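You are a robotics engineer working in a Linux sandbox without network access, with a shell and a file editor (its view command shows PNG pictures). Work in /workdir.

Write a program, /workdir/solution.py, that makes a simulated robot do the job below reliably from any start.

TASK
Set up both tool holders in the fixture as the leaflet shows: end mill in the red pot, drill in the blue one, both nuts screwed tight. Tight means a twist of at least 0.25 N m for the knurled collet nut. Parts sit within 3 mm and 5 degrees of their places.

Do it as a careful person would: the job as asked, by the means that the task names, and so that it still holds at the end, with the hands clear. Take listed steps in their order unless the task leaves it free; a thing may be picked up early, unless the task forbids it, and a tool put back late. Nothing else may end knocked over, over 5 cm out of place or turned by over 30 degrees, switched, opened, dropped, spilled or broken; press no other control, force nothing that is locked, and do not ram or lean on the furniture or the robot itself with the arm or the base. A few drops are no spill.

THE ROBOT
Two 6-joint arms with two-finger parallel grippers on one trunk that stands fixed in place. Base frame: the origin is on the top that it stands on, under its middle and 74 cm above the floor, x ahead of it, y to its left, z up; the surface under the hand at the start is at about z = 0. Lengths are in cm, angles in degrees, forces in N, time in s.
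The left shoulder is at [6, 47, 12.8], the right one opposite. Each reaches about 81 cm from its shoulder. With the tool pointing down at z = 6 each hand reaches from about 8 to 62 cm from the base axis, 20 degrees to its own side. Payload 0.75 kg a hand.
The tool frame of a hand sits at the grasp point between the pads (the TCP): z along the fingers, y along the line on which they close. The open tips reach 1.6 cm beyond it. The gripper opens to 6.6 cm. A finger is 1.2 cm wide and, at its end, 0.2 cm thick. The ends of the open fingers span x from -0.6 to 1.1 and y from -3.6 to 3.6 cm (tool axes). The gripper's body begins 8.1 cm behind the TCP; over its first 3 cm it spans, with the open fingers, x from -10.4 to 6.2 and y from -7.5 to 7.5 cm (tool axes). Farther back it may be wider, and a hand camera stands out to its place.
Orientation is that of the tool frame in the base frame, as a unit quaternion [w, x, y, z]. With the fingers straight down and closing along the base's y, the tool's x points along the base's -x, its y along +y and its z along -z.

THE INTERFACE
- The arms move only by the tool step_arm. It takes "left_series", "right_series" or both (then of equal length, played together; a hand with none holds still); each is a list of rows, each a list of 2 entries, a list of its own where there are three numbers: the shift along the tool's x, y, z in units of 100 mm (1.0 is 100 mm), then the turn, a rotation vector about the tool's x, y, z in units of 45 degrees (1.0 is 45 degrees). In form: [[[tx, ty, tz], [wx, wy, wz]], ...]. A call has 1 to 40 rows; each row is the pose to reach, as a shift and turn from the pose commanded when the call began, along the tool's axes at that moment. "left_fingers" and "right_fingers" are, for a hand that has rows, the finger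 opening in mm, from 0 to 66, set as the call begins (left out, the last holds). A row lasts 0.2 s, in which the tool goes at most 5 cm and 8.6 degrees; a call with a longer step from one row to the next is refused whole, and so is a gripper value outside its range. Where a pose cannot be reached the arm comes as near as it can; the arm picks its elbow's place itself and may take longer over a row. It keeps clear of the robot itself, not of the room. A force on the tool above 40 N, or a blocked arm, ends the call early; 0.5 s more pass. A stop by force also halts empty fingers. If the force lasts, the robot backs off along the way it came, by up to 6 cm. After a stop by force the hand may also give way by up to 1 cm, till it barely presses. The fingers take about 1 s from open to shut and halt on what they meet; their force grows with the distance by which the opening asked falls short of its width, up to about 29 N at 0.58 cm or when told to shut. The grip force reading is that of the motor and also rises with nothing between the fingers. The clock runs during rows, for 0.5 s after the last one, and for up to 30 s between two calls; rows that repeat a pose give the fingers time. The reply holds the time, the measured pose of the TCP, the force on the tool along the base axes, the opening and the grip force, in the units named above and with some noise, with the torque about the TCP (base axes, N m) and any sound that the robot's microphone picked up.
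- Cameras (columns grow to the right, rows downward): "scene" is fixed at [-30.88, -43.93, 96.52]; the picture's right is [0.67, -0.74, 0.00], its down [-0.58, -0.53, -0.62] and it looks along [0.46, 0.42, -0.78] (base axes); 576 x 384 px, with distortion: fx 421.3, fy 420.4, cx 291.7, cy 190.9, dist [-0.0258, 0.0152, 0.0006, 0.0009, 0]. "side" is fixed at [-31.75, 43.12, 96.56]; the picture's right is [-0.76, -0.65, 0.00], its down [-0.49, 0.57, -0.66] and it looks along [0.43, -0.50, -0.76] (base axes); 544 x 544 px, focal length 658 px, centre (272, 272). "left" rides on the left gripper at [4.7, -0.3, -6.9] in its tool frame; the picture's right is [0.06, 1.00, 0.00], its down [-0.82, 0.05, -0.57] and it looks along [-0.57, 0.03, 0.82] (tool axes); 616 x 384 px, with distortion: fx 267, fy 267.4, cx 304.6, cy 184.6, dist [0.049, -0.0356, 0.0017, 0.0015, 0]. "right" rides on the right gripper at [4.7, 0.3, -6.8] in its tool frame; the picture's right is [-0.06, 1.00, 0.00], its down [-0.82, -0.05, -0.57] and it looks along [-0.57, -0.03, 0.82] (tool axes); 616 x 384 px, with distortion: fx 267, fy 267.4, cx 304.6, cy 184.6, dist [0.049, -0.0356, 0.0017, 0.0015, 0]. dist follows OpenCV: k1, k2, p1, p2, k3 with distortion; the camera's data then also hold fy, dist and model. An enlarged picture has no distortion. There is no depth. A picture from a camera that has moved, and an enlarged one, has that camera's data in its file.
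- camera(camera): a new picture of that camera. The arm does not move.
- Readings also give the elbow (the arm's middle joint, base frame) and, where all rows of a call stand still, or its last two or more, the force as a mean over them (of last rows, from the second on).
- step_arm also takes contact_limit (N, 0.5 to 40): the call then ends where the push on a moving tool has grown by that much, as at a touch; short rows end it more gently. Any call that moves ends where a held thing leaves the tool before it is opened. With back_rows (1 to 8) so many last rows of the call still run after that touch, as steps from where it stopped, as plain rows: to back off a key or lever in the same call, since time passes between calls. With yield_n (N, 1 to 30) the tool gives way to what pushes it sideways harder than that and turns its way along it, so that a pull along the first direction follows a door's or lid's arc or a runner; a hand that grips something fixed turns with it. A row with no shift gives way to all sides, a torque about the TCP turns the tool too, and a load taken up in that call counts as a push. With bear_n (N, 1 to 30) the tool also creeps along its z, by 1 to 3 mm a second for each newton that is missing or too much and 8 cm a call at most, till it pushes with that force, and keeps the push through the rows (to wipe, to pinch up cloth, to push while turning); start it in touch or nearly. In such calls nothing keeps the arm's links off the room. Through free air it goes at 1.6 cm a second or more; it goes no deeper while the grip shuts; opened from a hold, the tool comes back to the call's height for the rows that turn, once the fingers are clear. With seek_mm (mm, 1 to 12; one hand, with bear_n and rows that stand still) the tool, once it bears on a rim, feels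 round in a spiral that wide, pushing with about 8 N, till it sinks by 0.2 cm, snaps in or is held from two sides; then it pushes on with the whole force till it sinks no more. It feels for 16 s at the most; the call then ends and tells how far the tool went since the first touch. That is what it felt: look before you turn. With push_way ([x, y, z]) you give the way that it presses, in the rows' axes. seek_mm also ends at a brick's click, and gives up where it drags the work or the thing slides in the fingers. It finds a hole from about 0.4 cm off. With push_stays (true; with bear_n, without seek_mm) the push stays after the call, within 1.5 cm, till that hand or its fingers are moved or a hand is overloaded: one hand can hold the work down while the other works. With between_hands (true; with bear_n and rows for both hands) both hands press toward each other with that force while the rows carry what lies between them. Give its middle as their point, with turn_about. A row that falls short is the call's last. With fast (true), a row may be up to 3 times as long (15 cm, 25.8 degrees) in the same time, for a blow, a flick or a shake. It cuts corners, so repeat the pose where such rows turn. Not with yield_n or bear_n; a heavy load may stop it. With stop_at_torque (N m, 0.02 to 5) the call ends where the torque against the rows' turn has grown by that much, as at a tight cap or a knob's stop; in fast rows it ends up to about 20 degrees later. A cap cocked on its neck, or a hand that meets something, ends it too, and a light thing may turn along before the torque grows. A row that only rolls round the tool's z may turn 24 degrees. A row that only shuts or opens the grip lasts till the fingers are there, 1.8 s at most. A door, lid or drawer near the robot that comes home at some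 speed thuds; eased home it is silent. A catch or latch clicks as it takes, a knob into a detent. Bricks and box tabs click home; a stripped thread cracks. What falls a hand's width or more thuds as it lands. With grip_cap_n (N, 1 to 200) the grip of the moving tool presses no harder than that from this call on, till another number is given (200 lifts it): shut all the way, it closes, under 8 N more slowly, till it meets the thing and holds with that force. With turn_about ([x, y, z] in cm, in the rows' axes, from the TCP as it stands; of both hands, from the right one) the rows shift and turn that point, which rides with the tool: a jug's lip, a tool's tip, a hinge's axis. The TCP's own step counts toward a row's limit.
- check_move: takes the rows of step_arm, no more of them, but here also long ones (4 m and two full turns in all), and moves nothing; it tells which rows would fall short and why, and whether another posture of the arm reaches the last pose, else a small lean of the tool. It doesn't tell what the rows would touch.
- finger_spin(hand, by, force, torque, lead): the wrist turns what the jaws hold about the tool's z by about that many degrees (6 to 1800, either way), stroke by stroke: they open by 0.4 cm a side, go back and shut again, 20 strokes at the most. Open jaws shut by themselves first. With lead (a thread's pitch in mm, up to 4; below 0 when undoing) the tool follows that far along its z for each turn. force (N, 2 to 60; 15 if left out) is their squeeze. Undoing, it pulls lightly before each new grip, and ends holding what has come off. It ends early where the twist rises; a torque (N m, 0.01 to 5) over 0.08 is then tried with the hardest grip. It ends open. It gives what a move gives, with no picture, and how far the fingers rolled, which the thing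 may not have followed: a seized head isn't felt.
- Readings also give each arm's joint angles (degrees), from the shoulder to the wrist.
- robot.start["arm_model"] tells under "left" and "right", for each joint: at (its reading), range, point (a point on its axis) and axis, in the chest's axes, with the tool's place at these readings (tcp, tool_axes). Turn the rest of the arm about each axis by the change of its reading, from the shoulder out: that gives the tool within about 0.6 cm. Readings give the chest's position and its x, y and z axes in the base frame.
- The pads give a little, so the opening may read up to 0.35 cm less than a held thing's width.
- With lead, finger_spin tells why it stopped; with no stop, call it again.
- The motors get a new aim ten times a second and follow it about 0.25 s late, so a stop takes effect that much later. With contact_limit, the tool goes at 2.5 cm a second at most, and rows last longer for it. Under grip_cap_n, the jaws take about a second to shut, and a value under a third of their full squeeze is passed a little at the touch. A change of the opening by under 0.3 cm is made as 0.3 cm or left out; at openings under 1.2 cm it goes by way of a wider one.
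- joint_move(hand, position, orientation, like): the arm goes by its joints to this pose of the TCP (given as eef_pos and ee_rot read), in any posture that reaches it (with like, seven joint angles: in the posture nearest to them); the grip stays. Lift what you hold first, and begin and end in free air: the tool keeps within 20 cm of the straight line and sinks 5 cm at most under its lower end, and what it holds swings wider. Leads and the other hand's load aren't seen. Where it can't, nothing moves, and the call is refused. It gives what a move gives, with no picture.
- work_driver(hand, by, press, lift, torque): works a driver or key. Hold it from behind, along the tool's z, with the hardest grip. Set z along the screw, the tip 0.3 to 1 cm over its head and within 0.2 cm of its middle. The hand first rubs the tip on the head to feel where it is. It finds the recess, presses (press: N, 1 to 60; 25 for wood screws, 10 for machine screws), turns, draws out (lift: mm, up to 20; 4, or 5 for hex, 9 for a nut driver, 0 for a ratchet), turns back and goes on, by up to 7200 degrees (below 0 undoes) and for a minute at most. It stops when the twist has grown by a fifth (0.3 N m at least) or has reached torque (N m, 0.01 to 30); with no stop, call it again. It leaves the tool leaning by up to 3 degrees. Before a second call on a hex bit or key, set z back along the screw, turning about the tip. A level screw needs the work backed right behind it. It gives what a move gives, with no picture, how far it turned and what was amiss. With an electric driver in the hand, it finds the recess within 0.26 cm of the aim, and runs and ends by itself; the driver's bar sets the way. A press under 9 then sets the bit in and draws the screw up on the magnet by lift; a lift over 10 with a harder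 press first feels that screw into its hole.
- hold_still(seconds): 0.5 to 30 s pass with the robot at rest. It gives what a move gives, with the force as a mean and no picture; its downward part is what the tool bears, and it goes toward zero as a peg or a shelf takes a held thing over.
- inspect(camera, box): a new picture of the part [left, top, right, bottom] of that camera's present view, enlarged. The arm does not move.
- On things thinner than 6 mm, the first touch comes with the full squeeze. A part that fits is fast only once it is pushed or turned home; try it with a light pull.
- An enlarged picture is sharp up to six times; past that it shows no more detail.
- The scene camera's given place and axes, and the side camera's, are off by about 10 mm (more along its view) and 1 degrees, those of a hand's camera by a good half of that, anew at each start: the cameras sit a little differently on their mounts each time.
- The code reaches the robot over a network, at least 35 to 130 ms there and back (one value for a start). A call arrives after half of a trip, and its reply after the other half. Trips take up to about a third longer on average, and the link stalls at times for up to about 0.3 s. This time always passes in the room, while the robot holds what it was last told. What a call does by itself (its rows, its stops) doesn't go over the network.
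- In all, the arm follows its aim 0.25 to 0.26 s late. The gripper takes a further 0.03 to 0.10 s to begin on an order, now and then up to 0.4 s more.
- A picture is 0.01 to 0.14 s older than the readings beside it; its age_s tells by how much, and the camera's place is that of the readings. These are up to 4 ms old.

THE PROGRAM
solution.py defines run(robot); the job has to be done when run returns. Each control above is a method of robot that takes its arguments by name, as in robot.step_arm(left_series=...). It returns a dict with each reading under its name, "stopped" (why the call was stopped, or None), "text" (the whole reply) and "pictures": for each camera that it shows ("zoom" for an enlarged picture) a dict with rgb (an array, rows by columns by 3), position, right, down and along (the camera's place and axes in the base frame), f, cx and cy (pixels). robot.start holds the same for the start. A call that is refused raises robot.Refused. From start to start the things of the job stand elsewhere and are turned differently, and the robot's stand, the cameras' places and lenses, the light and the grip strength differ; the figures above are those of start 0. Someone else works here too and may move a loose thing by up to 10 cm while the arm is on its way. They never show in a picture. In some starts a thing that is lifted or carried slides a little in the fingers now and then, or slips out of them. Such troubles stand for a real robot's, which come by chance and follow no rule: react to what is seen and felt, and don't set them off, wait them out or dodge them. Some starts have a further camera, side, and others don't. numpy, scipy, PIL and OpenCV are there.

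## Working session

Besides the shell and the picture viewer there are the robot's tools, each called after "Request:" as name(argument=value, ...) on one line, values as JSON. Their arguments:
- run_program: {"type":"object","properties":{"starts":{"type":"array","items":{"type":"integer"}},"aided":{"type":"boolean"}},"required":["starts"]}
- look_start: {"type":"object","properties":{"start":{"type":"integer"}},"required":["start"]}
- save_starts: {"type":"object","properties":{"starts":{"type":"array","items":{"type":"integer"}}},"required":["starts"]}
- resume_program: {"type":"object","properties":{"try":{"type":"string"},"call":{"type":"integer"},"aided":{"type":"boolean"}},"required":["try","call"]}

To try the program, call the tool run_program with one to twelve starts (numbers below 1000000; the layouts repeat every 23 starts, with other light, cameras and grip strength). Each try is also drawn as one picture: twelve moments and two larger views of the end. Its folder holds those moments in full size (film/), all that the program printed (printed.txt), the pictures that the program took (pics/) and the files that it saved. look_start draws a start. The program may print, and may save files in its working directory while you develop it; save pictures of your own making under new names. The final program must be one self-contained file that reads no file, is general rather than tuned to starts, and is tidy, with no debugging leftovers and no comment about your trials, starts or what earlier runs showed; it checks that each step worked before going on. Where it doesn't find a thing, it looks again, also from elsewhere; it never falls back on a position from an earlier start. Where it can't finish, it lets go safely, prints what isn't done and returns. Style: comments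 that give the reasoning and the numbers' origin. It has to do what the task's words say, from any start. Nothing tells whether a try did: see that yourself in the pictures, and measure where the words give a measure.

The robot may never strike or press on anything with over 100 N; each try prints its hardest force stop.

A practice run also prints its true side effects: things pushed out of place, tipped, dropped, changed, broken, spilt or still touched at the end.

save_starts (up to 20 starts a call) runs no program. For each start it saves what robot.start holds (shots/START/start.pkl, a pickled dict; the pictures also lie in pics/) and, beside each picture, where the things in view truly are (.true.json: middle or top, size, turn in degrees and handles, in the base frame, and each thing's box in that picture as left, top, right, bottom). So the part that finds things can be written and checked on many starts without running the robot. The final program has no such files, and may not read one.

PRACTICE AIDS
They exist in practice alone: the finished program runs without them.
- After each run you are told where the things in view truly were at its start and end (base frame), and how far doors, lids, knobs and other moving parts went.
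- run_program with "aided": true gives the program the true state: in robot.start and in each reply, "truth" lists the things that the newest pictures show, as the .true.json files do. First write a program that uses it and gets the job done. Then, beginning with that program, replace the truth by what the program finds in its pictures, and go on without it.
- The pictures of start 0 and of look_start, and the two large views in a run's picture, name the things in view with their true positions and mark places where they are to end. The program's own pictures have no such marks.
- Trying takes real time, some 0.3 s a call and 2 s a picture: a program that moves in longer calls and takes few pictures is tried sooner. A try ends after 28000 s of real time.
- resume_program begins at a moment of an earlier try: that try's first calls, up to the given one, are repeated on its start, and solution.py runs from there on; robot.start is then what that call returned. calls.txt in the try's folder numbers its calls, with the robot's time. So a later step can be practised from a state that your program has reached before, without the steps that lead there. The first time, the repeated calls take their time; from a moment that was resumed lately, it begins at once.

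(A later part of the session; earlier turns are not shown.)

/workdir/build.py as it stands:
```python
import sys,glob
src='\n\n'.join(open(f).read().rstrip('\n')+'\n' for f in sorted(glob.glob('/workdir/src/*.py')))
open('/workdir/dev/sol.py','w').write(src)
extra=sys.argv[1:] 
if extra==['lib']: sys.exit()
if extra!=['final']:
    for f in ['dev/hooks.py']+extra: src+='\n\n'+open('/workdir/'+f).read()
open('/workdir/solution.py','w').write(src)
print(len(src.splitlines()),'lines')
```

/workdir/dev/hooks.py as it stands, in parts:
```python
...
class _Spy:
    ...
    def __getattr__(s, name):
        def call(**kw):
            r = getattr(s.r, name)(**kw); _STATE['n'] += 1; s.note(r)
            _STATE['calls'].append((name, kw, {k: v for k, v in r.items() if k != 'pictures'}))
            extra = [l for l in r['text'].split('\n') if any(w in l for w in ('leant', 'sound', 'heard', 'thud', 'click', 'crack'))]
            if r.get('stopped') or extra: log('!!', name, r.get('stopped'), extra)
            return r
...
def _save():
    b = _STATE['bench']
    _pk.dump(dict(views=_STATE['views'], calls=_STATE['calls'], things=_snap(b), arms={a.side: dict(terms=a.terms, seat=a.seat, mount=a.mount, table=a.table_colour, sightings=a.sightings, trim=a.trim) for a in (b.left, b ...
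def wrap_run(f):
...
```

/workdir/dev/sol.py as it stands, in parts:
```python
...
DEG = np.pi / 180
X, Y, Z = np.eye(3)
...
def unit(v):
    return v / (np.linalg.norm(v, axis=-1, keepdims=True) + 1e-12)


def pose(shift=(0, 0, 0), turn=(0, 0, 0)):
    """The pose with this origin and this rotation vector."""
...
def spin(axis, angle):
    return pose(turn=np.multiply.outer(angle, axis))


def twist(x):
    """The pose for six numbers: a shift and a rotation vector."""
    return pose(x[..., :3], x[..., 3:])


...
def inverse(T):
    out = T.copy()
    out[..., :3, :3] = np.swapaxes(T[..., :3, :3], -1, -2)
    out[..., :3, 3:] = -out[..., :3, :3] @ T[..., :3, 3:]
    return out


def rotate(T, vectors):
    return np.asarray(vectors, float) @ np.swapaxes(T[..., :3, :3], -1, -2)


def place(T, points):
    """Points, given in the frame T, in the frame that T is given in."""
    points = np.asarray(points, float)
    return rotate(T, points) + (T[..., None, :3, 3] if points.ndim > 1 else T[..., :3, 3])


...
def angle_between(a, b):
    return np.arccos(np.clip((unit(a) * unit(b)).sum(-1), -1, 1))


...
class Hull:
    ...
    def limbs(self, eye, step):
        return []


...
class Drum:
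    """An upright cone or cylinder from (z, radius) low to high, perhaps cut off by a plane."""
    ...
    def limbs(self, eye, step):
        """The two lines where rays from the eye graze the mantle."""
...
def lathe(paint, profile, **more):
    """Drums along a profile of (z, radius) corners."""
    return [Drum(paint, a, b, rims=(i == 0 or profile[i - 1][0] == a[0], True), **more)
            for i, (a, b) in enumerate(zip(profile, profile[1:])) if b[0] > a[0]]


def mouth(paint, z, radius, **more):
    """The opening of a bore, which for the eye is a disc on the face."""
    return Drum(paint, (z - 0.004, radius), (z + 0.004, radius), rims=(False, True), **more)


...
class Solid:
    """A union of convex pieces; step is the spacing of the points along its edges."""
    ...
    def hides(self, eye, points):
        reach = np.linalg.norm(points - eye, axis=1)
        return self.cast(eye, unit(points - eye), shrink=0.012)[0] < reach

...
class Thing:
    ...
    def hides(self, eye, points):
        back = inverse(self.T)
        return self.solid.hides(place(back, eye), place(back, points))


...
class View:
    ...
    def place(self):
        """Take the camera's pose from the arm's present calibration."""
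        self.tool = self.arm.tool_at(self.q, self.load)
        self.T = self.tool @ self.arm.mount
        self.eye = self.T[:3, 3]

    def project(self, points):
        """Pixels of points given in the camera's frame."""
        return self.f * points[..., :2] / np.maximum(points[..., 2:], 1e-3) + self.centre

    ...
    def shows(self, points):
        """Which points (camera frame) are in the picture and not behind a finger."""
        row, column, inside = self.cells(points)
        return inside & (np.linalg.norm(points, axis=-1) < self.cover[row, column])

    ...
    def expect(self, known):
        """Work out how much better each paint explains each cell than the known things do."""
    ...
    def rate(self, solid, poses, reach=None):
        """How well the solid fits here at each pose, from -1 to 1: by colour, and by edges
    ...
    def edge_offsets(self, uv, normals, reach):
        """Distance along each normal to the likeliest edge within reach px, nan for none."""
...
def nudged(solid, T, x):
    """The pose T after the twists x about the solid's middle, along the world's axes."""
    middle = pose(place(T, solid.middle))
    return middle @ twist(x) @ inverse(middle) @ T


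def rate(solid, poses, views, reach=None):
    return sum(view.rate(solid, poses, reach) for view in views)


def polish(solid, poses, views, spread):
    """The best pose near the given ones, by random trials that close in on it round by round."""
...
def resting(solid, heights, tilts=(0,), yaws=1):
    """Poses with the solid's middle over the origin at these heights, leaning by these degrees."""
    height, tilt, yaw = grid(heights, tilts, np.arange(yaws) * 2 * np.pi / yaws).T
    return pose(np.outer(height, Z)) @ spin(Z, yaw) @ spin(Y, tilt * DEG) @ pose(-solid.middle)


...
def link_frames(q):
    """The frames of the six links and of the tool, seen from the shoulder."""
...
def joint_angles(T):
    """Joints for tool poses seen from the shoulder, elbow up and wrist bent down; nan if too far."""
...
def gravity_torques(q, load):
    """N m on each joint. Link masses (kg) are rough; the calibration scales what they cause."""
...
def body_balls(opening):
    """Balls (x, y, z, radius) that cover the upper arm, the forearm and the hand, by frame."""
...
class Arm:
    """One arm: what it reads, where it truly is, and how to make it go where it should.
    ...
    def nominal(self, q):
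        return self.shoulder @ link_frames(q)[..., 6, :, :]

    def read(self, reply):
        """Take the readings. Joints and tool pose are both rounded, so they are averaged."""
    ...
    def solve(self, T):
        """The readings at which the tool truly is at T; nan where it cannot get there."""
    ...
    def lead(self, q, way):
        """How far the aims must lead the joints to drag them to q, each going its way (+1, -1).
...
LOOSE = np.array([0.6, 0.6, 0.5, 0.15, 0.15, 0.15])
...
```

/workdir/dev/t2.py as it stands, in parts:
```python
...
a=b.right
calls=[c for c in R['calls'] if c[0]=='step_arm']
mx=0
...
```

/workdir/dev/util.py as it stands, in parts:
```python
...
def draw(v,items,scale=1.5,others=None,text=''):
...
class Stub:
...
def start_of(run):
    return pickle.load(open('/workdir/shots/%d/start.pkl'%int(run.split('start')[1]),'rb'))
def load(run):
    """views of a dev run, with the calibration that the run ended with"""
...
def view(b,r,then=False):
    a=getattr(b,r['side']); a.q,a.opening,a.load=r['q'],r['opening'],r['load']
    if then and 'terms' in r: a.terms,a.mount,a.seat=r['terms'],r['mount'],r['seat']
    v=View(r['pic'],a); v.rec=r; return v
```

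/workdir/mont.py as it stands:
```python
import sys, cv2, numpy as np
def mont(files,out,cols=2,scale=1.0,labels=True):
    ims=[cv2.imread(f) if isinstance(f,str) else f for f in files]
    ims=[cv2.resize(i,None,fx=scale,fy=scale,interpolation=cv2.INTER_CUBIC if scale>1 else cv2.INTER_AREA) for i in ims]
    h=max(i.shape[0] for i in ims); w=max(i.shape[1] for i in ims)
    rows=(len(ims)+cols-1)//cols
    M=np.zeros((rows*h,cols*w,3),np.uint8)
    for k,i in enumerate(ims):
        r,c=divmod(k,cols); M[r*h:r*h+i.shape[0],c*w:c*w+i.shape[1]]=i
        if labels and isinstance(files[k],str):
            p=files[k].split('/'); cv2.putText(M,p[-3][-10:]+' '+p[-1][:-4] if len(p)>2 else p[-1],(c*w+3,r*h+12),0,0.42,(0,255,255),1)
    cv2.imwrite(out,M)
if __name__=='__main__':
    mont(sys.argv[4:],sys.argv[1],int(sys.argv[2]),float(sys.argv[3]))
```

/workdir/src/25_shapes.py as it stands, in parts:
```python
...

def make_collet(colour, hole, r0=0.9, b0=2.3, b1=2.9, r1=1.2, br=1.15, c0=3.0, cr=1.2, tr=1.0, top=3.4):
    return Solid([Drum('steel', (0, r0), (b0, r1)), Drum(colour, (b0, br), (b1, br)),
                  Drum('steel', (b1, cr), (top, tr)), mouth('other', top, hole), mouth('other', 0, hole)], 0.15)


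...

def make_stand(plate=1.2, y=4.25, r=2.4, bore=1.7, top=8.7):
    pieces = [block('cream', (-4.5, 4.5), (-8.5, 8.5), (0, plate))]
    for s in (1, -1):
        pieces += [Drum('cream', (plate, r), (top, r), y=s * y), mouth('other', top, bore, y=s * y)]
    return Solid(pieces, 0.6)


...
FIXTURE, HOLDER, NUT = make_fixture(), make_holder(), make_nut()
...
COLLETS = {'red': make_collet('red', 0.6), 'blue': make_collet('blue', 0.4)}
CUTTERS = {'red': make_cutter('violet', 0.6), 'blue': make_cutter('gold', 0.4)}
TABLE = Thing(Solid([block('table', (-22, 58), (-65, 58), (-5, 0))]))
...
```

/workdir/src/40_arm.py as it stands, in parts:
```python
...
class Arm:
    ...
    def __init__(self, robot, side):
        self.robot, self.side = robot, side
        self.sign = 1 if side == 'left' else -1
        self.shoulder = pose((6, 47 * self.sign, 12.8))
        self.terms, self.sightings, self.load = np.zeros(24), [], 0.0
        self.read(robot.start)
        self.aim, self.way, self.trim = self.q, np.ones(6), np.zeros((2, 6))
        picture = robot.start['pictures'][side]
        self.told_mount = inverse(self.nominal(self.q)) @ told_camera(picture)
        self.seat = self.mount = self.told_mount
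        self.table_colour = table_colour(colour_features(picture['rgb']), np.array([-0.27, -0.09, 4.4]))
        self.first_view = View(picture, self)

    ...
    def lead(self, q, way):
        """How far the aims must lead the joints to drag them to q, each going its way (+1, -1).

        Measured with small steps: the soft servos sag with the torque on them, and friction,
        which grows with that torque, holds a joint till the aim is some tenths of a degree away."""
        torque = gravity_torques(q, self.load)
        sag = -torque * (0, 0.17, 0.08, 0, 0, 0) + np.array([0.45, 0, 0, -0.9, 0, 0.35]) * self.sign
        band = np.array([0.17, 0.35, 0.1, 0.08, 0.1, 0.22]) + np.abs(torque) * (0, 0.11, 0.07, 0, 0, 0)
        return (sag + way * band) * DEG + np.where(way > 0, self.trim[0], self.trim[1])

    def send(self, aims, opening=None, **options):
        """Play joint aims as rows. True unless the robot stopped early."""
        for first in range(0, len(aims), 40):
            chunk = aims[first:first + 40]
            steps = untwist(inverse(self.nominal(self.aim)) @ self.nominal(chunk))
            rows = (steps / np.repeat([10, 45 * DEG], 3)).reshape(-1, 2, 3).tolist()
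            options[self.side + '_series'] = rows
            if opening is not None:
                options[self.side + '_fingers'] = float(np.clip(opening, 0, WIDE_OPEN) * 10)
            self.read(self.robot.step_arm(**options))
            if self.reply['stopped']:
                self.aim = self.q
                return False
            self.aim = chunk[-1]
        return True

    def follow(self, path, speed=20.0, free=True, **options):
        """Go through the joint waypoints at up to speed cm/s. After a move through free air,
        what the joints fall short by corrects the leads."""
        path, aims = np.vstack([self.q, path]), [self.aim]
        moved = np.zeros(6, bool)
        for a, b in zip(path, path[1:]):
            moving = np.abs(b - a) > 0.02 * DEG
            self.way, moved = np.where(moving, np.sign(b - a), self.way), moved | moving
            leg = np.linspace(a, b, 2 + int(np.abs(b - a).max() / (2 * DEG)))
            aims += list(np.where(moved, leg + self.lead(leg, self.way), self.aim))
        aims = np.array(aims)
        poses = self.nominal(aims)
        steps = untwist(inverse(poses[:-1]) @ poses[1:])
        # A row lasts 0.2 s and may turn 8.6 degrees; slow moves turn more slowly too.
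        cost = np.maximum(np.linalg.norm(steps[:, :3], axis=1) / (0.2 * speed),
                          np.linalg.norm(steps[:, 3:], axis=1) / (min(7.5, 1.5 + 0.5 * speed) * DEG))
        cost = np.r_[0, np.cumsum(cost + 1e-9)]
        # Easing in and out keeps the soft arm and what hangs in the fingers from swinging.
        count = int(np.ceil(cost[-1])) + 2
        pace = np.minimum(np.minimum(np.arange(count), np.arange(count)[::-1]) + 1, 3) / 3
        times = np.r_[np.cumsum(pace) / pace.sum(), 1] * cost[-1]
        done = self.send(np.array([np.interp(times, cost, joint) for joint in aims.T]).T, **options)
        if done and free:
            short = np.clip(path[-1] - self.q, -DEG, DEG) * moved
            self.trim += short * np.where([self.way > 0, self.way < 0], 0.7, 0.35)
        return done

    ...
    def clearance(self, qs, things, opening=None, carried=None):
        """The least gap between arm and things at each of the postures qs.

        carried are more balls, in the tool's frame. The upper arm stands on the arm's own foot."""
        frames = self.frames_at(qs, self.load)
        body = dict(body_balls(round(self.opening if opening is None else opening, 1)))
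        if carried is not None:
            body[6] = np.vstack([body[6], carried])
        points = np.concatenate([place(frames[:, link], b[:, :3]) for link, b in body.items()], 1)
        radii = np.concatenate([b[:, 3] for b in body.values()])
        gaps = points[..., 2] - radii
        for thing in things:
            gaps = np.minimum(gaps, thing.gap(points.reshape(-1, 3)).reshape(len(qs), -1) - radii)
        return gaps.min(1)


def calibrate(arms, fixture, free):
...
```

```bash
cd /workdir; cat > dev/t3.py <<'E'
from util import *
from scipy.optimize import least_squares
D=[]
for f in sorted(glob.glob('runs/01[01]*/rec.pkl')):
    run=f.split('/')[1]; R=pickle.load(open(f,'rb')); st=start_of(run)
    for side in ('left','right'):
        a=Arm(Stub(st),side); q0=a.q.copy(); A=a.nominal(q0); seq=[]; way=np.zeros(6); prev=q0
        A0=pose(A[:3,3])@spin(Y,np.pi); A=A0.copy(); prev=joint_angles(inverse(a.shoulder)@A)
        for n,kw,r in R['calls']:
            if n!='step_arm' or side+'_series' not in kw: continue
            if 'out of reach' in r['text'] or r['stopped']: break
            P=A@twist(np.array(kw[side+'_series']).reshape(-1,6)*np.repeat([10,45*DEG],3)); Q=joint_angles(inverse(a.shoulder)@P)
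            a.read(r); seq.append((P,a.q.copy())); A=P[-1]
        if len(seq)>5: D.append((run,side,a.shoulder,A0,q0,seq))
def res(p,e,d):
    run,side,S,A0,q0,seq=d; E=A0@twist(e)@inverse(A0); out=[]; q=q0.copy()
    for P,qm in seq:
        Q=joint_angles(inverse(S)@E@P); t=gravity_torques(Q,0.0)
        sag=t*p[0]*DEG; band=(p[1]+p[2]*np.abs(t))*DEG
        for k in range(len(Q)): q=np.clip(q,Q[k]+sag[k]-band[k],Q[k]+sag[k]+band[k])
        out.append((qm-q)/DEG); q=qm.copy()
    return np.array(out)
p=np.array([[0,.17,.08,0,0,0],[.17,.35,.1,.08,.1,.22],[0,.11,.07,0,0,0.]])
Es=[np.zeros(6) for d in D]
for it in range(3):
    Es=[least_squares(lambda e:res(p,e*np.repeat([1,.01],3),d).ravel(),e/np.repeat([1,.01],3),loss='soft_l1',f_scale=.2,max_nfev=6).x*np.repeat([1,.01],3) for e,d in zip(Es,D)]
    pre=[]
    def f(x): return np.concatenate([res(x.reshape(3,6),e,d).ravel() for e,d in zip(Es,D)]+[(x-p0)*.5])
    p0=p.ravel().copy(); p=least_squares(f,p0,loss='soft_l1',f_scale=.2,max_nfev=5).x.reshape(3,6)
print(p)
for e,d in zip(Es,D):
    r=res(p,e,d); print(d[0],d[1][0],len(r),e[:3],e[3:]/DEG,(d[3]@twist(e))[:3,3],'rms',np.sqrt((r**2).mean(0)))
pickle.dump((D,Es,p),open('/tmp/lead.pkl','wb'))
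E
time python3 dev/t3.py
```

```text
[[ 0.    0.2   0.08  0.43  0.3   0.31]
 [ 0.16  0.52  0.09  0.11  0.21  0.21]
 [ 0.    0.09  0.1   0.09 -0.05 -0.03]]
010_start0 r 10 [ 0.02  0.02 -0.26] [ 0.03 -0.3  -0.03] [ 30.17 -46.33  26.56] rms [0.12 0.27 0.23 0.14 0.19 0.2 ]
010_start11 l 11 [-0.04 -0.01 -0.44] [-0.06 -0.3  -0.25] [39.64 47.04 20.86] rms [0.1  0.15 0.25 0.11 0.22 0.18]
010_start11 r 11 [-0.05  0.02 -0.47] [ 0.19 -0.26 -0.03] [ 39.59 -46.92  20.88] rms [0.24 0.11 0.17 0.16 0.14 0.3 ]
010_start14 l 11 [ 0.02 -0.02 -0.49] [ 0.07 -0.44  0.02] [39.66 47.03 26.83] rms [0.05 0.11 0.15 0.09 0.09 0.12]
010_start14 r 11 [ 0.03 -0.   -0.26] [ 0.13 -0.28 -0.04] [ 27.   -39.75  27.05] rms [0.11 0.21 0.16 0.12 0.13 0.17]
010_start15 r 10 [ 0.01  0.06 -0.25] [-0.02 -0.33 -0.08] [ 28.31 -38.85  28.92] rms [0.1  0.14 0.17 0.11 0.12 0.16]
010_start16 l 10 [ 0.04  0.03 -0.41] [ 0.02  0.21 -0.08] [39.4  47.1  20.78] rms [0.12 0.17 0.16 0.14 0.11 0.15]
010_start16 r 11 [ 0.17 -0.14 -0.37] [-0.09 -0.32 -0.03] [ 28.94 -30.24  34.3 ] rms [0.1  0.19 0.29 0.13 0.14 0.17]
010_start19 l 11 [ 0.11 -0.03 -0.54] [ 0.06 -0.67 -0.08] [39.58 47.04 26.57] rms [0.17 0.4  0.21 0.14 0.22 0.15]
010_start19 r 11 [-0.09  0.04 -0.23] [-0.05 -0.22 -0.2 ] [ 28.53 -42.27  26.44] rms [0.11 0.19 0.21 0.1  0.14 0.23]
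010_start2 l 10 [ 0.11  0.04 -0.48] [-0.08 -0.03  0.02] [39.46 47.07 26.25] rms [0.09 0.13 0.16 0.09 0.11 0.11]
010_start2 r 11 [ 0.03 -0.04 -0.48] [ 0.06 -0.45 -0.07] [ 39.39 -44.47  26.66] rms [0.13 0.15 0.18 0.13 0.15 0.14]
010_start3 l 10 [ 0.03  0.07 -0.58] [-0.12 -0.48  0.12] [39.65 47.09 26.39] rms [0.2  0.13 0.22 0.12 0.15 0.28]
010_start3 r 11 [ 0.06  0.01 -0.45] [ 0.04 -0.33 -0.15] [ 36.47 -38.52  26.76] rms [0.16 0.21 0.23 0.07 0.2  0.2 ]
010_start4 l 11 [ 0.09  0.03 -0.55] [-0.02 -0.27  0.02] [39.61 47.08 30.25] rms [0.22 0.21 0.4  0.13 0.27 0.31]
010_start4 r 11 [ 0.12 -0.08 -0.41] [-0.   -0.46 -0.02] [ 37.94 -40.98  30.66] rms [0.23 0.2  0.23 0.13 0.19 0.25]
010_start6 r 10 [ 0.04  0.04 -0.28] [ 0.13 -0.44 -0.07] [ 31.63 -39.86  30.29] rms [0.15 0.1  0.22 0.15 0.15 0.13]
010_start7 l 10 [ 0.13  0.07 -0.52] [-0.16 -0.71  0.1 ] [39.61 47.11 29.96] rms [0.17 0.16 0.19 0.14 0.17 0.3 ]
010_start7 r 11 [ 0.11  0.01 -0.35] [-0.05 -0.22 -0.12] [ 35.01 -40.39  29.79] rms [0.08 0.24 0.29 0.18 0.2  0.13]
010_start8 r 10 [ 0.06  0.04 -0.2 ] [ 0.26 -0.19  0.06] [ 29.58 -41.72  33.52] rms [0.18 0.2  0.24 0.16 0.15 0.27]
011_start11 l 13 [-0.01  0.03 -0.52] [ 0.05 -0.32 -0.3 ] [39.61 47.07 20.93] rms [0.13 0.18 0.22 0.13 0.2  0.22]
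011_start11 r 26 [-0.06 -0.02 -0.46] [ 0.21 -0.22 -0.11] [ 39.61 -46.96  20.86] rms [0.15 0.15 0.13 0.15 0.17 0.19]
011_start14 l 6 [ 0.05  0.04 -0.51] [-0.09 -0.42  0.  ] [39.63 47.09 26.85] rms [0.09 0.13 0.19 0.13 0.1  0.16]
011_start14 r 7 [-0.02 -0.06 -0.26] [ 0.11 -0.15 -0.09] [ 27.04 -39.81  27.06] rms [0.1  0.13 0.18 0.18 0.16 0.1 ]
011_start3 l 11 [-0.01  0.01 -0.52] [-0.03 -0.46  0.12] [39.69 47.04 26.34] rms [0.14 0.23 0.22 0.12 0.17 0.21]
011_start3 r 10 [ 0.05 -0.06 -0.47] [-0.1  -0.4  -0.09] [ 36.47 -38.59  26.78] rms [0.19 0.16 0.24 0.11 0.24 0.21]
real	0m38.021s
user	0m39.151s
sys	0m0.104s
```

```bash
cd /workdir; cat > dev/t3.py <<'E'
from util import *
bad=np.array([[-22.4, -48.4, 139.4, 15.3, 112.3, -73.0],[-8.6, -47.3, 145.8, 24.5, 110.8, -18.9],[-95.1, -50.8, 140.5, 7.5, 121.5, 112.6],[-68.7, -56.3, 138.6, 11.4, 120.8, 63.5]])*DEG
D,Es,p=pickle.load(open('/tmp/lead.pkl','rb'))
good=np.array([q for d in D for P,q in d[5]])
def gap(q):
    F=link_frames(q); H=body_balls(6.6)[6]; P=place(F[6],H[:,:3]); L=place(inverse(F[1]),P)
    d=np.linalg.norm(L-np.clip(L[:,2:],0,30)*Z,axis=1)-H[:,3]
    return d.min(), np.linalg.norm(F[6][:3,3]), np.hypot(*F[6][:2,3]), F[6][2,3]
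for q in bad: print(q/DEG,np.array(gap(q)))
G=np.array([gap(q) for q in good]); 
for i in np.argsort(G[:,0])[:8]: print('ok',good[i]/DEG,G[i])
E
python3 dev/t3.py
```

```text
[-22.4 -48.4 139.4  15.3 112.3 -73. ] [6.69 8.63 6.08 6.13]
[ -8.6 -47.3 145.8  24.5 110.8 -18.9] [5.03 9.22 8.04 4.51]
[-95.1 -50.8 140.5   7.5 121.5 112.6] [4.25 7.13 2.23 6.77]
[-68.7 -56.3 138.6  11.4 120.8  63.5] [4.38 8.29 3.4  7.56]
ok [ -9.31 -79.03 155.9   30.37  77.83 -71.69] [ 5.3  13.57 13.26  2.9 ]
ok [-44.82 -37.18 149.31  32.49 105.19 106.28] [ 5.47 11.35 10.92  3.09]
ok [-44.81 -59.49 151.    34.8  112.01 -35.  ] [ 5.73 11.54 10.61  4.55]
ok [-23.81 -67.37 151.31  35.69  85.55  -0.46] [ 6.18 14.58 13.94  4.27]
ok [-18.02 -41.7  135.9   14.12 111.13 -79.48] [7.35 9.98 7.45 6.65]
ok [161.81 -33.25 133.14 -16.47 121.91  47.18] [ 7.88 11.29  6.85  8.98]
ok [155.34 -36.16 133.63 -21.52 121.89  44.4 ] [ 8.45 12.19  7.58  9.55]
ok [-20.21 -53.   149.06  42.1   78.39  60.91] [ 8.55 18.37 17.74  4.76]
```

```bash
cd /workdir; python3 - <<'E'
p='src/40_arm.py'; s=open(p).read()
def rep(a,b):
    global s
    assert a in s,a
    s=s.replace(a,b)
rep("""        self.aim, self.way, self.trim = self.q, np.ones(6), np.zeros((2, 6))
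""","""        self.lose_aim()
""")
rep("""        sag = -torque * (0, 0.17, 0.08, 0, 0, 0) + np.array([0.45, 0, 0, -0.9, 0, 0.35]) * self.sign
        band = np.array([0.17, 0.35, 0.1, 0.08, 0.1, 0.22]) + np.abs(torque) * (0, 0.11, 0.07, 0, 0, 0)
        return (sag + way * band) * DEG + np.where(way > 0, self.trim[0], self.trim[1])
""","""        sag = torque * (0, 0.2, 0.08, 0.4, 0.3, 0)
        band = np.array([0.16, 0.52, 0.1, 0.12, 0.19, 0.21]) + np.abs(torque) * (0, 0.09, 0.1, 0.09, 0, 0)
        return (way * band - sag) * DEG

    def lose_aim(self):
        \"\"\"After a stop the robot's own aim is unknown; begin again from the likeliest.\"\"\"
        self.way, self.moves = np.zeros(6), 0
        self.aim = self.q + self.lead(self.q, self.way)
""")
rep("""            if self.reply['stopped']:
                self.aim = self.q
                return False
""","""            if self.reply['stopped'] or 'out of reach' in self.reply['text']:
                self.lose_aim()
                return False
""")
rep("""        \"\"\"Go through the joint waypoints at up to speed cm/s. After a move through free air,
        what the joints fall short by corrects the leads.\"\"\"""","""        \"\"\"Go through the joint waypoints at up to speed cm/s. Rows count from the robot's own
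        aim, which is never told: after a move through free air, the readings correct it.\"\"\"""")
rep("""            short = np.clip(path[-1] - self.q, -DEG, DEG) * moved
            self.trim += short * np.where([self.way > 0, self.way < 0], 0.7, 0.35)
""","""            self.moves += 1
            self.aim = self.aim - moved * (path[-1] - self.q) / min(self.moves + 0.1, 3)
""")
rep("""        gaps = points[..., 2] - radii
""","""        gaps = points[..., 2] - radii
        # The robot refuses to bring a hand within about 6 cm of its own upper arm's axis.
        hand = place(inverse(frames[:, 1]) @ frames[:, 6], body[6][:, :3])
        own = np.linalg.norm(hand - np.clip(hand[..., 2:], 0, 30) * Z, axis=-1) - body[6][:, 3] - 6
        gaps[:, 0] = np.minimum(gaps[:, 0], own.min(1))
""")
open(p,'w').write(s)
p='dev/hooks.py'; s=open(p).read()
rep(", trim=a.trim","")
rep("('leant',","('leant', 'out of reach',")
open(p,'w').write(s)
E
python3 build.py lib; cat > dev/t2.py <<'E'
from util import *
ims=[]
for run in ('011_start11','011_start3'):
    b,R=load(run)
    for k,r in enumerate(R['views']):
        if 'target' in r: 
            im=(255*(r['pic']['rgb'][...,::-1]/255.)**.6).astype(np.uint8)[:,116:500].copy(); cv2.putText(im,f'{run[9:]} {k}',(3,16),0,.6,(0,255,255),1); ims.append(im)
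mont(ims,'v/a.png',7,0.72)
E
python3 dev/t2.py
```

```text
(no output)
```

View /workdir/v/a.png

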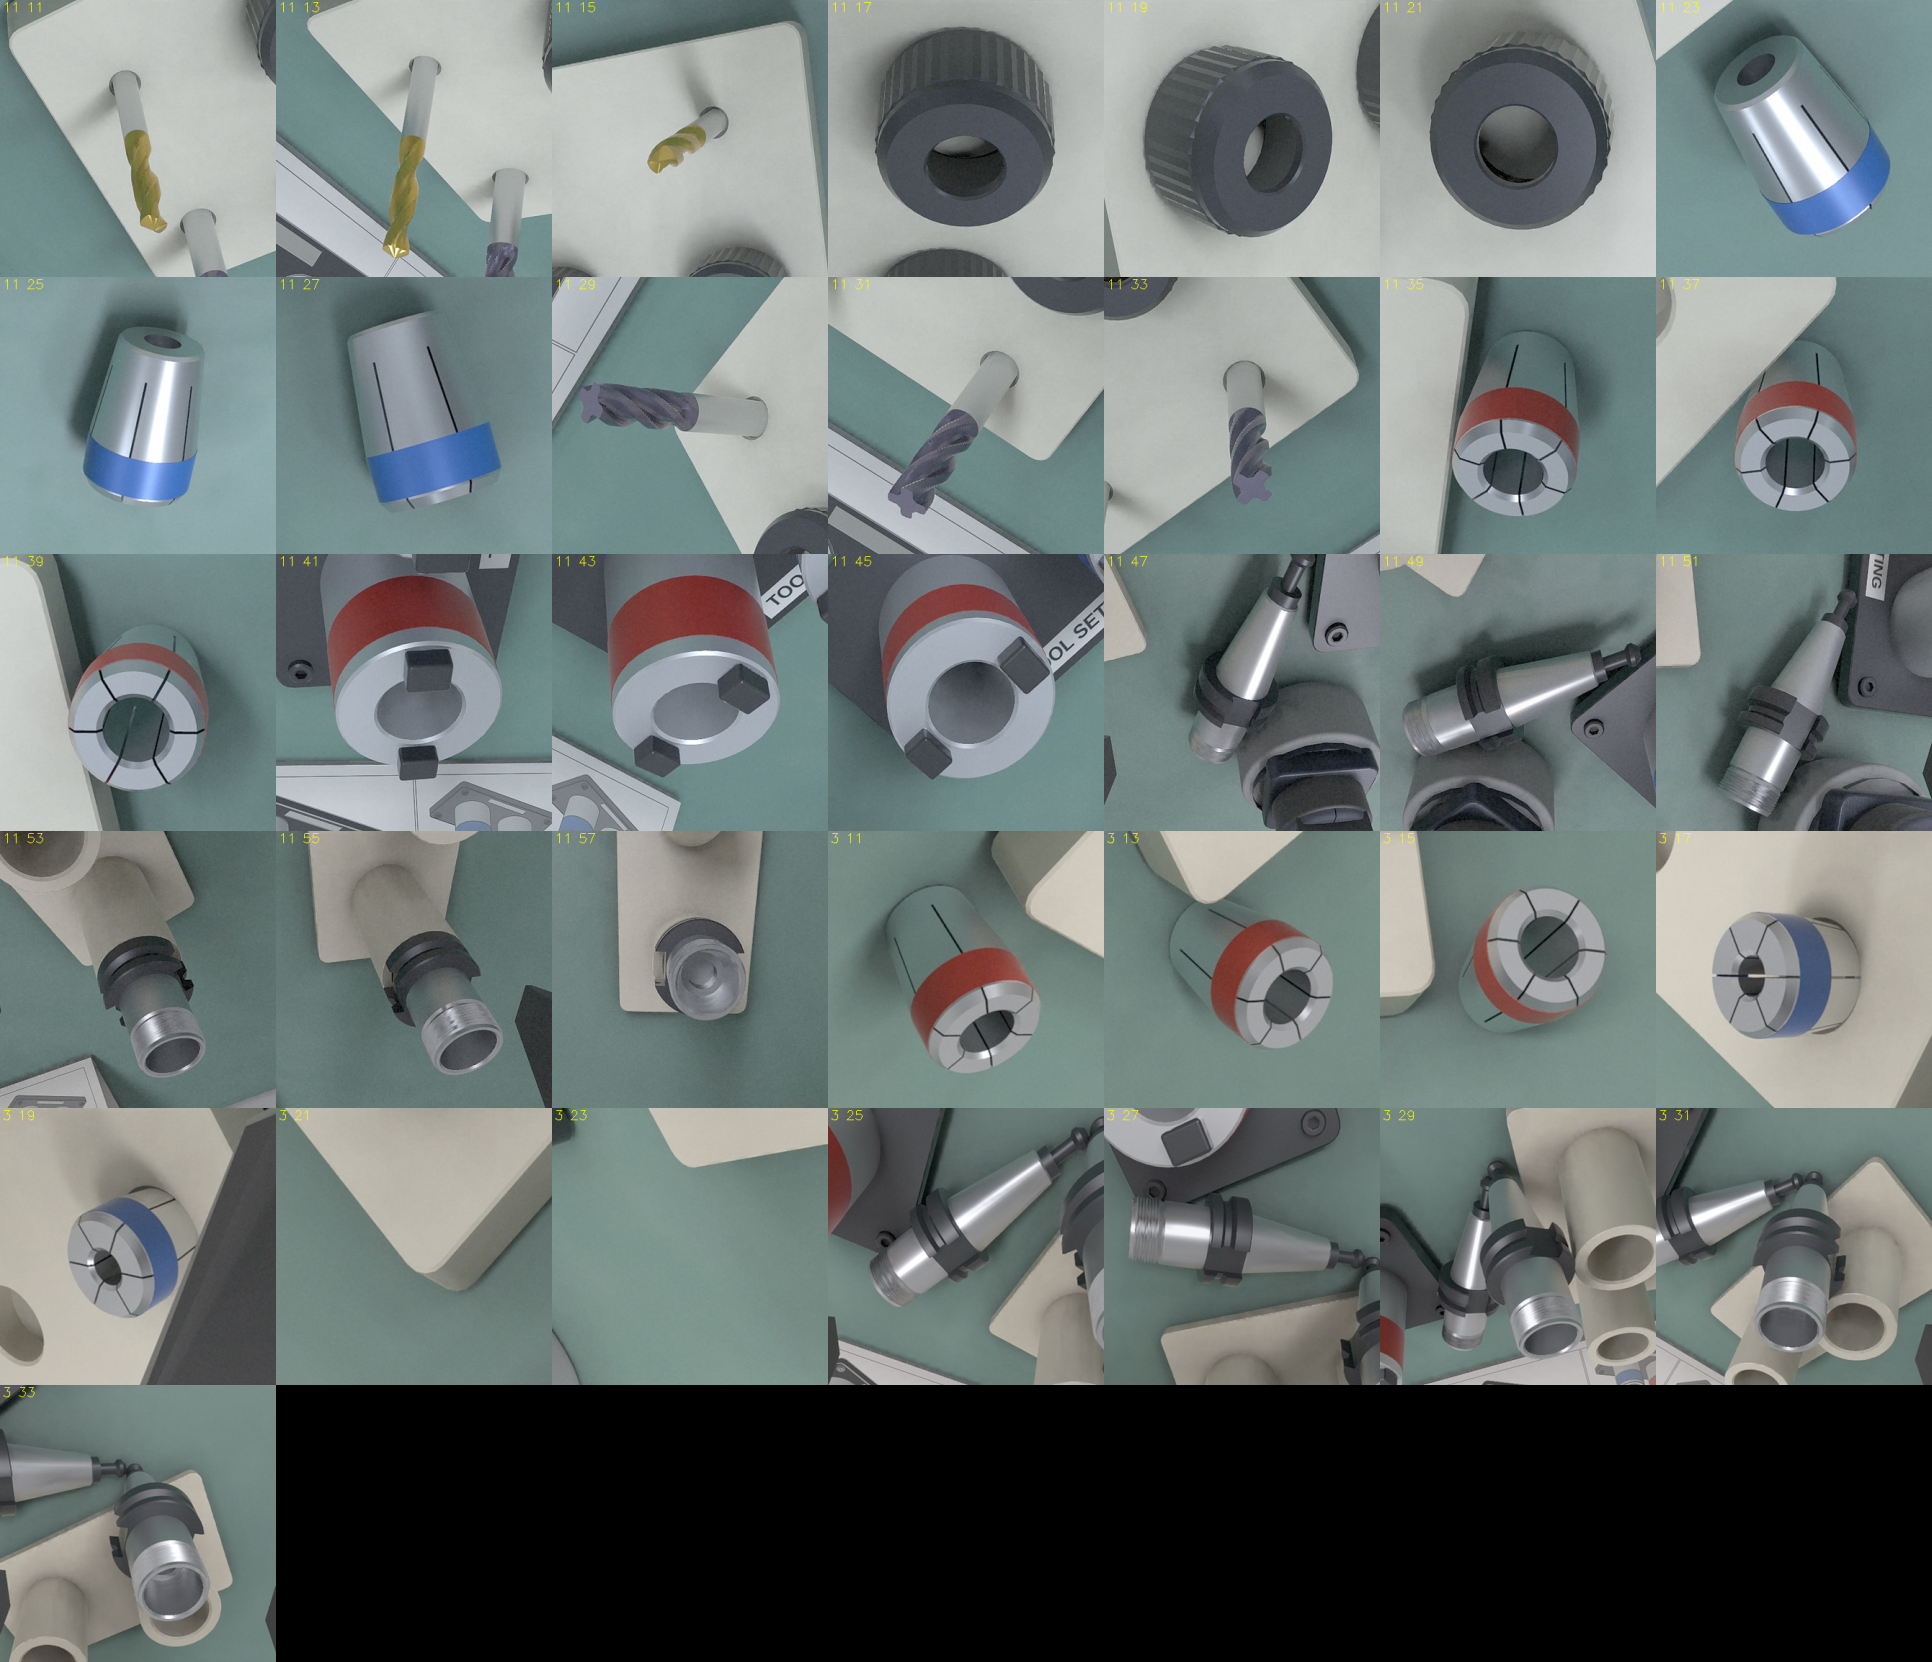

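```bash
cd /workdir; python3 - <<'E'
p='src/25_shapes.py'; s=open(p).read()
a=s.index("def make_collet"); b=s.index("def make_stand")
s=s[:a]+'''def make_collet(colour, hole, r0=0.85, b0=2.45, b1=3.15, r1=1.17, br=1.2, tr=1.03, top=3.4, lip=0.13):
    return Solid([Drum('steel', (0, r0), (b0, r1), rims=(True, False)), Drum(colour, (b0, br), (b1, br)),
                  Drum('steel', (b1, r1), (top, tr), rims=(False, True)), mouth('other', top, hole + lip), mouth('other', 0, hole)], 0.15)


def make_cutter(paint, r, shank=4.5, top=8.3):
    return Solid([Drum('steel', (0, r), (shank, r)), Drum(paint, (shank, r), (top, r), rims=(False, False))], 0.15)


def make_nut(r=2.03, c=2.05, tr=1.75, hole=0.95, top=2.4, bore=1.6):
    return Solid(lathe('black', [(0, r), (c, r), (top, tr)]) + [mouth('other', top, hole), mouth('other', 0, bore)], 0.2)


'''+s[b:]
open(p,'w').write(s)
E
python3 build.py lib
cat > dev/shape.py <<'E'
from util import *
import inspect as I
def raw(solid,eye): return np.vstack([solid.creases]+[r for p in solid.pieces for r in p.limbs(eye,solid.step)])
def defaults(make): return {k:p.default for k,p in I.signature(make).parameters.items() if p.default is not I._empty}
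def fit_shape(make,objs,fixed=(),reaches=(14,10,7,5,4,3,3),sig=0.15,cam=0.06):
    """objs: list of dict(args,T,views,spread,others)"""
    P=defaults(make); names=[k for k in P if k not in fixed]; P0=dict(P); n=len(names)
    nv=sum(len(o['views']) for o in objs); N=n+6*len(objs)+3*nv; X=np.zeros(N)
    prior=np.r_[[sig]*n,np.concatenate([o['spread'] for o in objs]),[cam]*3*nv]
    for reach in reaches:
        Js=[];es=[];iv=0
        for io,o in enumerate(objs):
            S=make(*o['args'],**P); Sk=[make(*o['args'],**{**P,k:P[k]+1e-4}) for k in names]; o['S']=S
            for v in o['views']:
                c=n+6*len(objs)+3*iv; iv+=1; T=pose(X[c:c+3])@o['T']; v.Tobj=T
                eye=place(inverse(T),v.eye); rows=raw(S,eye); W=place(T,rows[:,:3]); L=place(inverse(v.T),W)
                ok=~S.hides(eye,rows[:,:3])&v.shows(L)
                for t in o.get('others',()): ok&=~t.hides(v.eye,W)
                if not ok.any(): continue
                M=inverse(v.T)@T; L=L[ok]; uv=v.project(L); al=unit(v.project(L+.01*rotate(M,rows[ok,3:]))-uv); nm=al[:,::-1]*(1,-1)
                e=v.edge_offsets(uv,nm,reach); J=np.zeros((len(e),N))
                for k,s2 in enumerate(Sk):
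                    r2=raw(s2,eye)
                    if len(r2)==len(rows): J[:,k]=((v.project(place(M,r2[ok,:3]))-uv)*nm).sum(1)/1e-4
                sl=rotate(v.T,np.c_[nm,-(nm*L[:,:2]).sum(1)/L[:,2]]*v.f/L[:,2:])
                J[:,n+6*io:n+6*io+6]=np.c_[sl,np.cross(W[ok]-place(T,S.middle),sl)]; J[:,c:c+3]=sl
                f=np.isfinite(e); Js.append(J[f]); es.append(e[f])
        J=np.vstack(Js); e=np.concatenate(es); d=np.zeros(N)
        for _ in range(5):
            w=1/(1+((e-J@d)/(.25*reach))**2); H=J.T@(w[:,None]*J)+np.diag(prior**-2.); d=np.linalg.solve(H,J.T@(w*e)-X*prior**-2.)
        X+=d
        for k,nm_ in enumerate(names): P[nm_]=P0[nm_]+X[k]
        for io,o in enumerate(objs): o['T']=nudged(o['S'],o['T'],d[n+6*io:n+6*io+6])
    sd=np.sqrt(np.diag(np.linalg.inv(H)))
    print(make.__name__,' '.join(f'{k}={P[k]:.3f}({sd[i]:.2f})' for i,k in enumerate(names)),'inl',(np.abs(e-J@d)<1).mean().round(2))
    return P
def truth_pose(t,S,W):
    return W@pose(t['centre'],Z*t['yaw']*DEG)@spin(Y,t['tilt']*DEG)@pose(-S.middle)
def zooms():
    out={}
    for run in ('011_start11','011_start3'):
        b,R=load(run)
        for k,r in enumerate(R['views']):
            if 'target' in r and not (run.endswith('t3') and k in(21,23)):
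                v=view(b,r,True); v.cover; w=view(b,R['views'][k-1],True); w.cover; v.wide=w
                out.setdefault((run,r['target']['name'],tuple(r['target']['centre'])),[]).append(v)
    return out
def show(objs,out,cols=6):
    ims=[draw(v,[(o['S'],v.Tobj)],1)[:,116:500] for o in objs for v in o['views']]
    return ims
E
cat > dev/t4.py <<'E'
from shape import *
Zs=zooms(); ims=[]
UP=np.array([.5,.5,.05,.01,.01,.01]); 
def objs(word,S,args=lambda n:(),spread=UP):
    out=[]
    for (run,n,c),vs in Zs.items():
        if word not in n: continue
        t=vs[0].rec['target']; W=vs[0].rec['W']; s=S(n); T=truth_pose(t,s,W); sp=spread
        if 'holder' in n or t['tilt']>20:
            for v in vs: v.wide.expect([TABLE])
            c=place(W,t['centre']); ps=pose(c)@resting(s,[0],[t['tilt']],36); 
            if 'holder' in n: ps=np.concatenate([ps@spin(Z,a*DEG) for a in (0,45,90,135)])
            sc=rate(s,ps,[v.wide for v in vs],8); T,_=polish(s,ps[np.argsort(-sc)[:10]],[v.wide for v in vs],LOOSE); sp=LOOSE
        out.append(dict(args=args(n),T=T,views=vs,spread=sp,t=t,W=W))
    return out
def rep(O):
    for o in O: print('   ',o['t']['name'],o['t']['centre'],place(inverse(o['W']),place(o['T'],o['S'].middle)),'tilt',o['t']['tilt'],angle_between(o['T'][:3,2],Z)/DEG)
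O=objs('collet',lambda n:COLLETS.get(n.split()[0],NUT),lambda n:(n.split()[0],.6 if 'red' in n else .4)); O=[o for o in O if 'nut' not in o['t']['name']]
fit_shape(make_collet,O,fixed=('top',)); rep(O); ims+=show(O,0)[::2]
O=objs('nut',lambda n:NUT); fit_shape(make_nut,O,fixed=('top','bore')); rep(O); ims+=show(O,0)[:2]
for w,c,a in (('mill','red',('violet',.6)),('drill','blue',('gold',.4))):
    O=objs(w,lambda n:CUTTERS[c],lambda n:a,spread=np.array([.5,.5,.05,.03,.03,.01])); fit_shape(make_cutter,O,fixed=('top',)); rep(O); ims+=show(O,0)[:1]
O=objs('holder',lambda n:HOLDER); fit_shape(make_holder,O,fixed=('top',),reaches=(10,7,5,4,3,3,2)); rep(O); ims+=show(O,0)[:9]
mont(ims,'v/a.png',5,1)
E
python3 dev/t4.py
```

```text
make_collet r0=0.951(0.00) b0=2.241(0.00) b1=3.156(0.00) r1=1.269(0.00) br=1.267(0.00) tr=1.005(0.00) lip=0.116(0.00) inl 0.76
    blue collet [4.9, -25.6, 1.1] [  4.96 -25.69   1.18] tilt 83 81.62998634201202
    red collet [12.4, -16.8, 1.7] [ 12.5  -16.75   1.74] tilt 0 0.3537289543561523
    red collet [28.0, -32.4, 1.7] [ 28.08 -32.41   1.71] tilt 0 0.9233763339381147
    blue collet [10.2, -30.3, 2.5] [ 10.1  -30.15   2.34] tilt 0 3.177884778543515
make_nut r=2.061(0.01) c=1.934(0.01) tr=1.800(0.00) hole=0.956(0.00) inl 0.76
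    knurled collet nut [18.3, -28.8, 3.3] [ 18.39 -28.84   3.28] tilt 0 0.6845082959597077
make_cutter shank=4.338(0.05) inl 0.87
    end mill [25.2, -22.3, 4.9] [ 25.4  -22.34   4.93] tilt 0 0.18906143391873406
make_cutter shank=4.254(0.07) inl 0.85
    twist drill [24.7, -29.3, 4.9] [ 24.79 -29.27   4.88] tilt 0 0.18255982194880413
make_holder h0=0.342(0.02) h1=0.552(0.01) hr=0.549(0.01) nr=0.349(0.01) c0=1.856(0.01) c1=2.396(0.01) cr=0.743(0.01) r0=0.879(0.01) r1=1.603(0.01) f0=7.230(0.01) f1=9.212(0.01) fr=2.312(0.00) v0=8.007(0.01) v1=8.715(0.01) nose=1.613(0.00) t0=11.451(0.01) tr=1.578(0.00) bore=1.278(0.00) sw=0.800(0.15) sd=1.513(0.02) e=0.001(0.00) inl 0.78
    tool holder [7.9, 4.5, 2.1] [7.72 4.26 1.98] tilt 90 90.32814960590838
    tool holder [20.2, 16.7, 8.0] [19.83 16.74  7.86] tilt 0 0.6262638648024129
    tool holder [13.5, 9.2, 2.0] [13.03  9.47  1.74] tilt 76 76.8806578599982
    tool holder [8.2, 14.1, 6.4] [ 7.71 14.19  6.39] tilt 9 8.871913713697568
```

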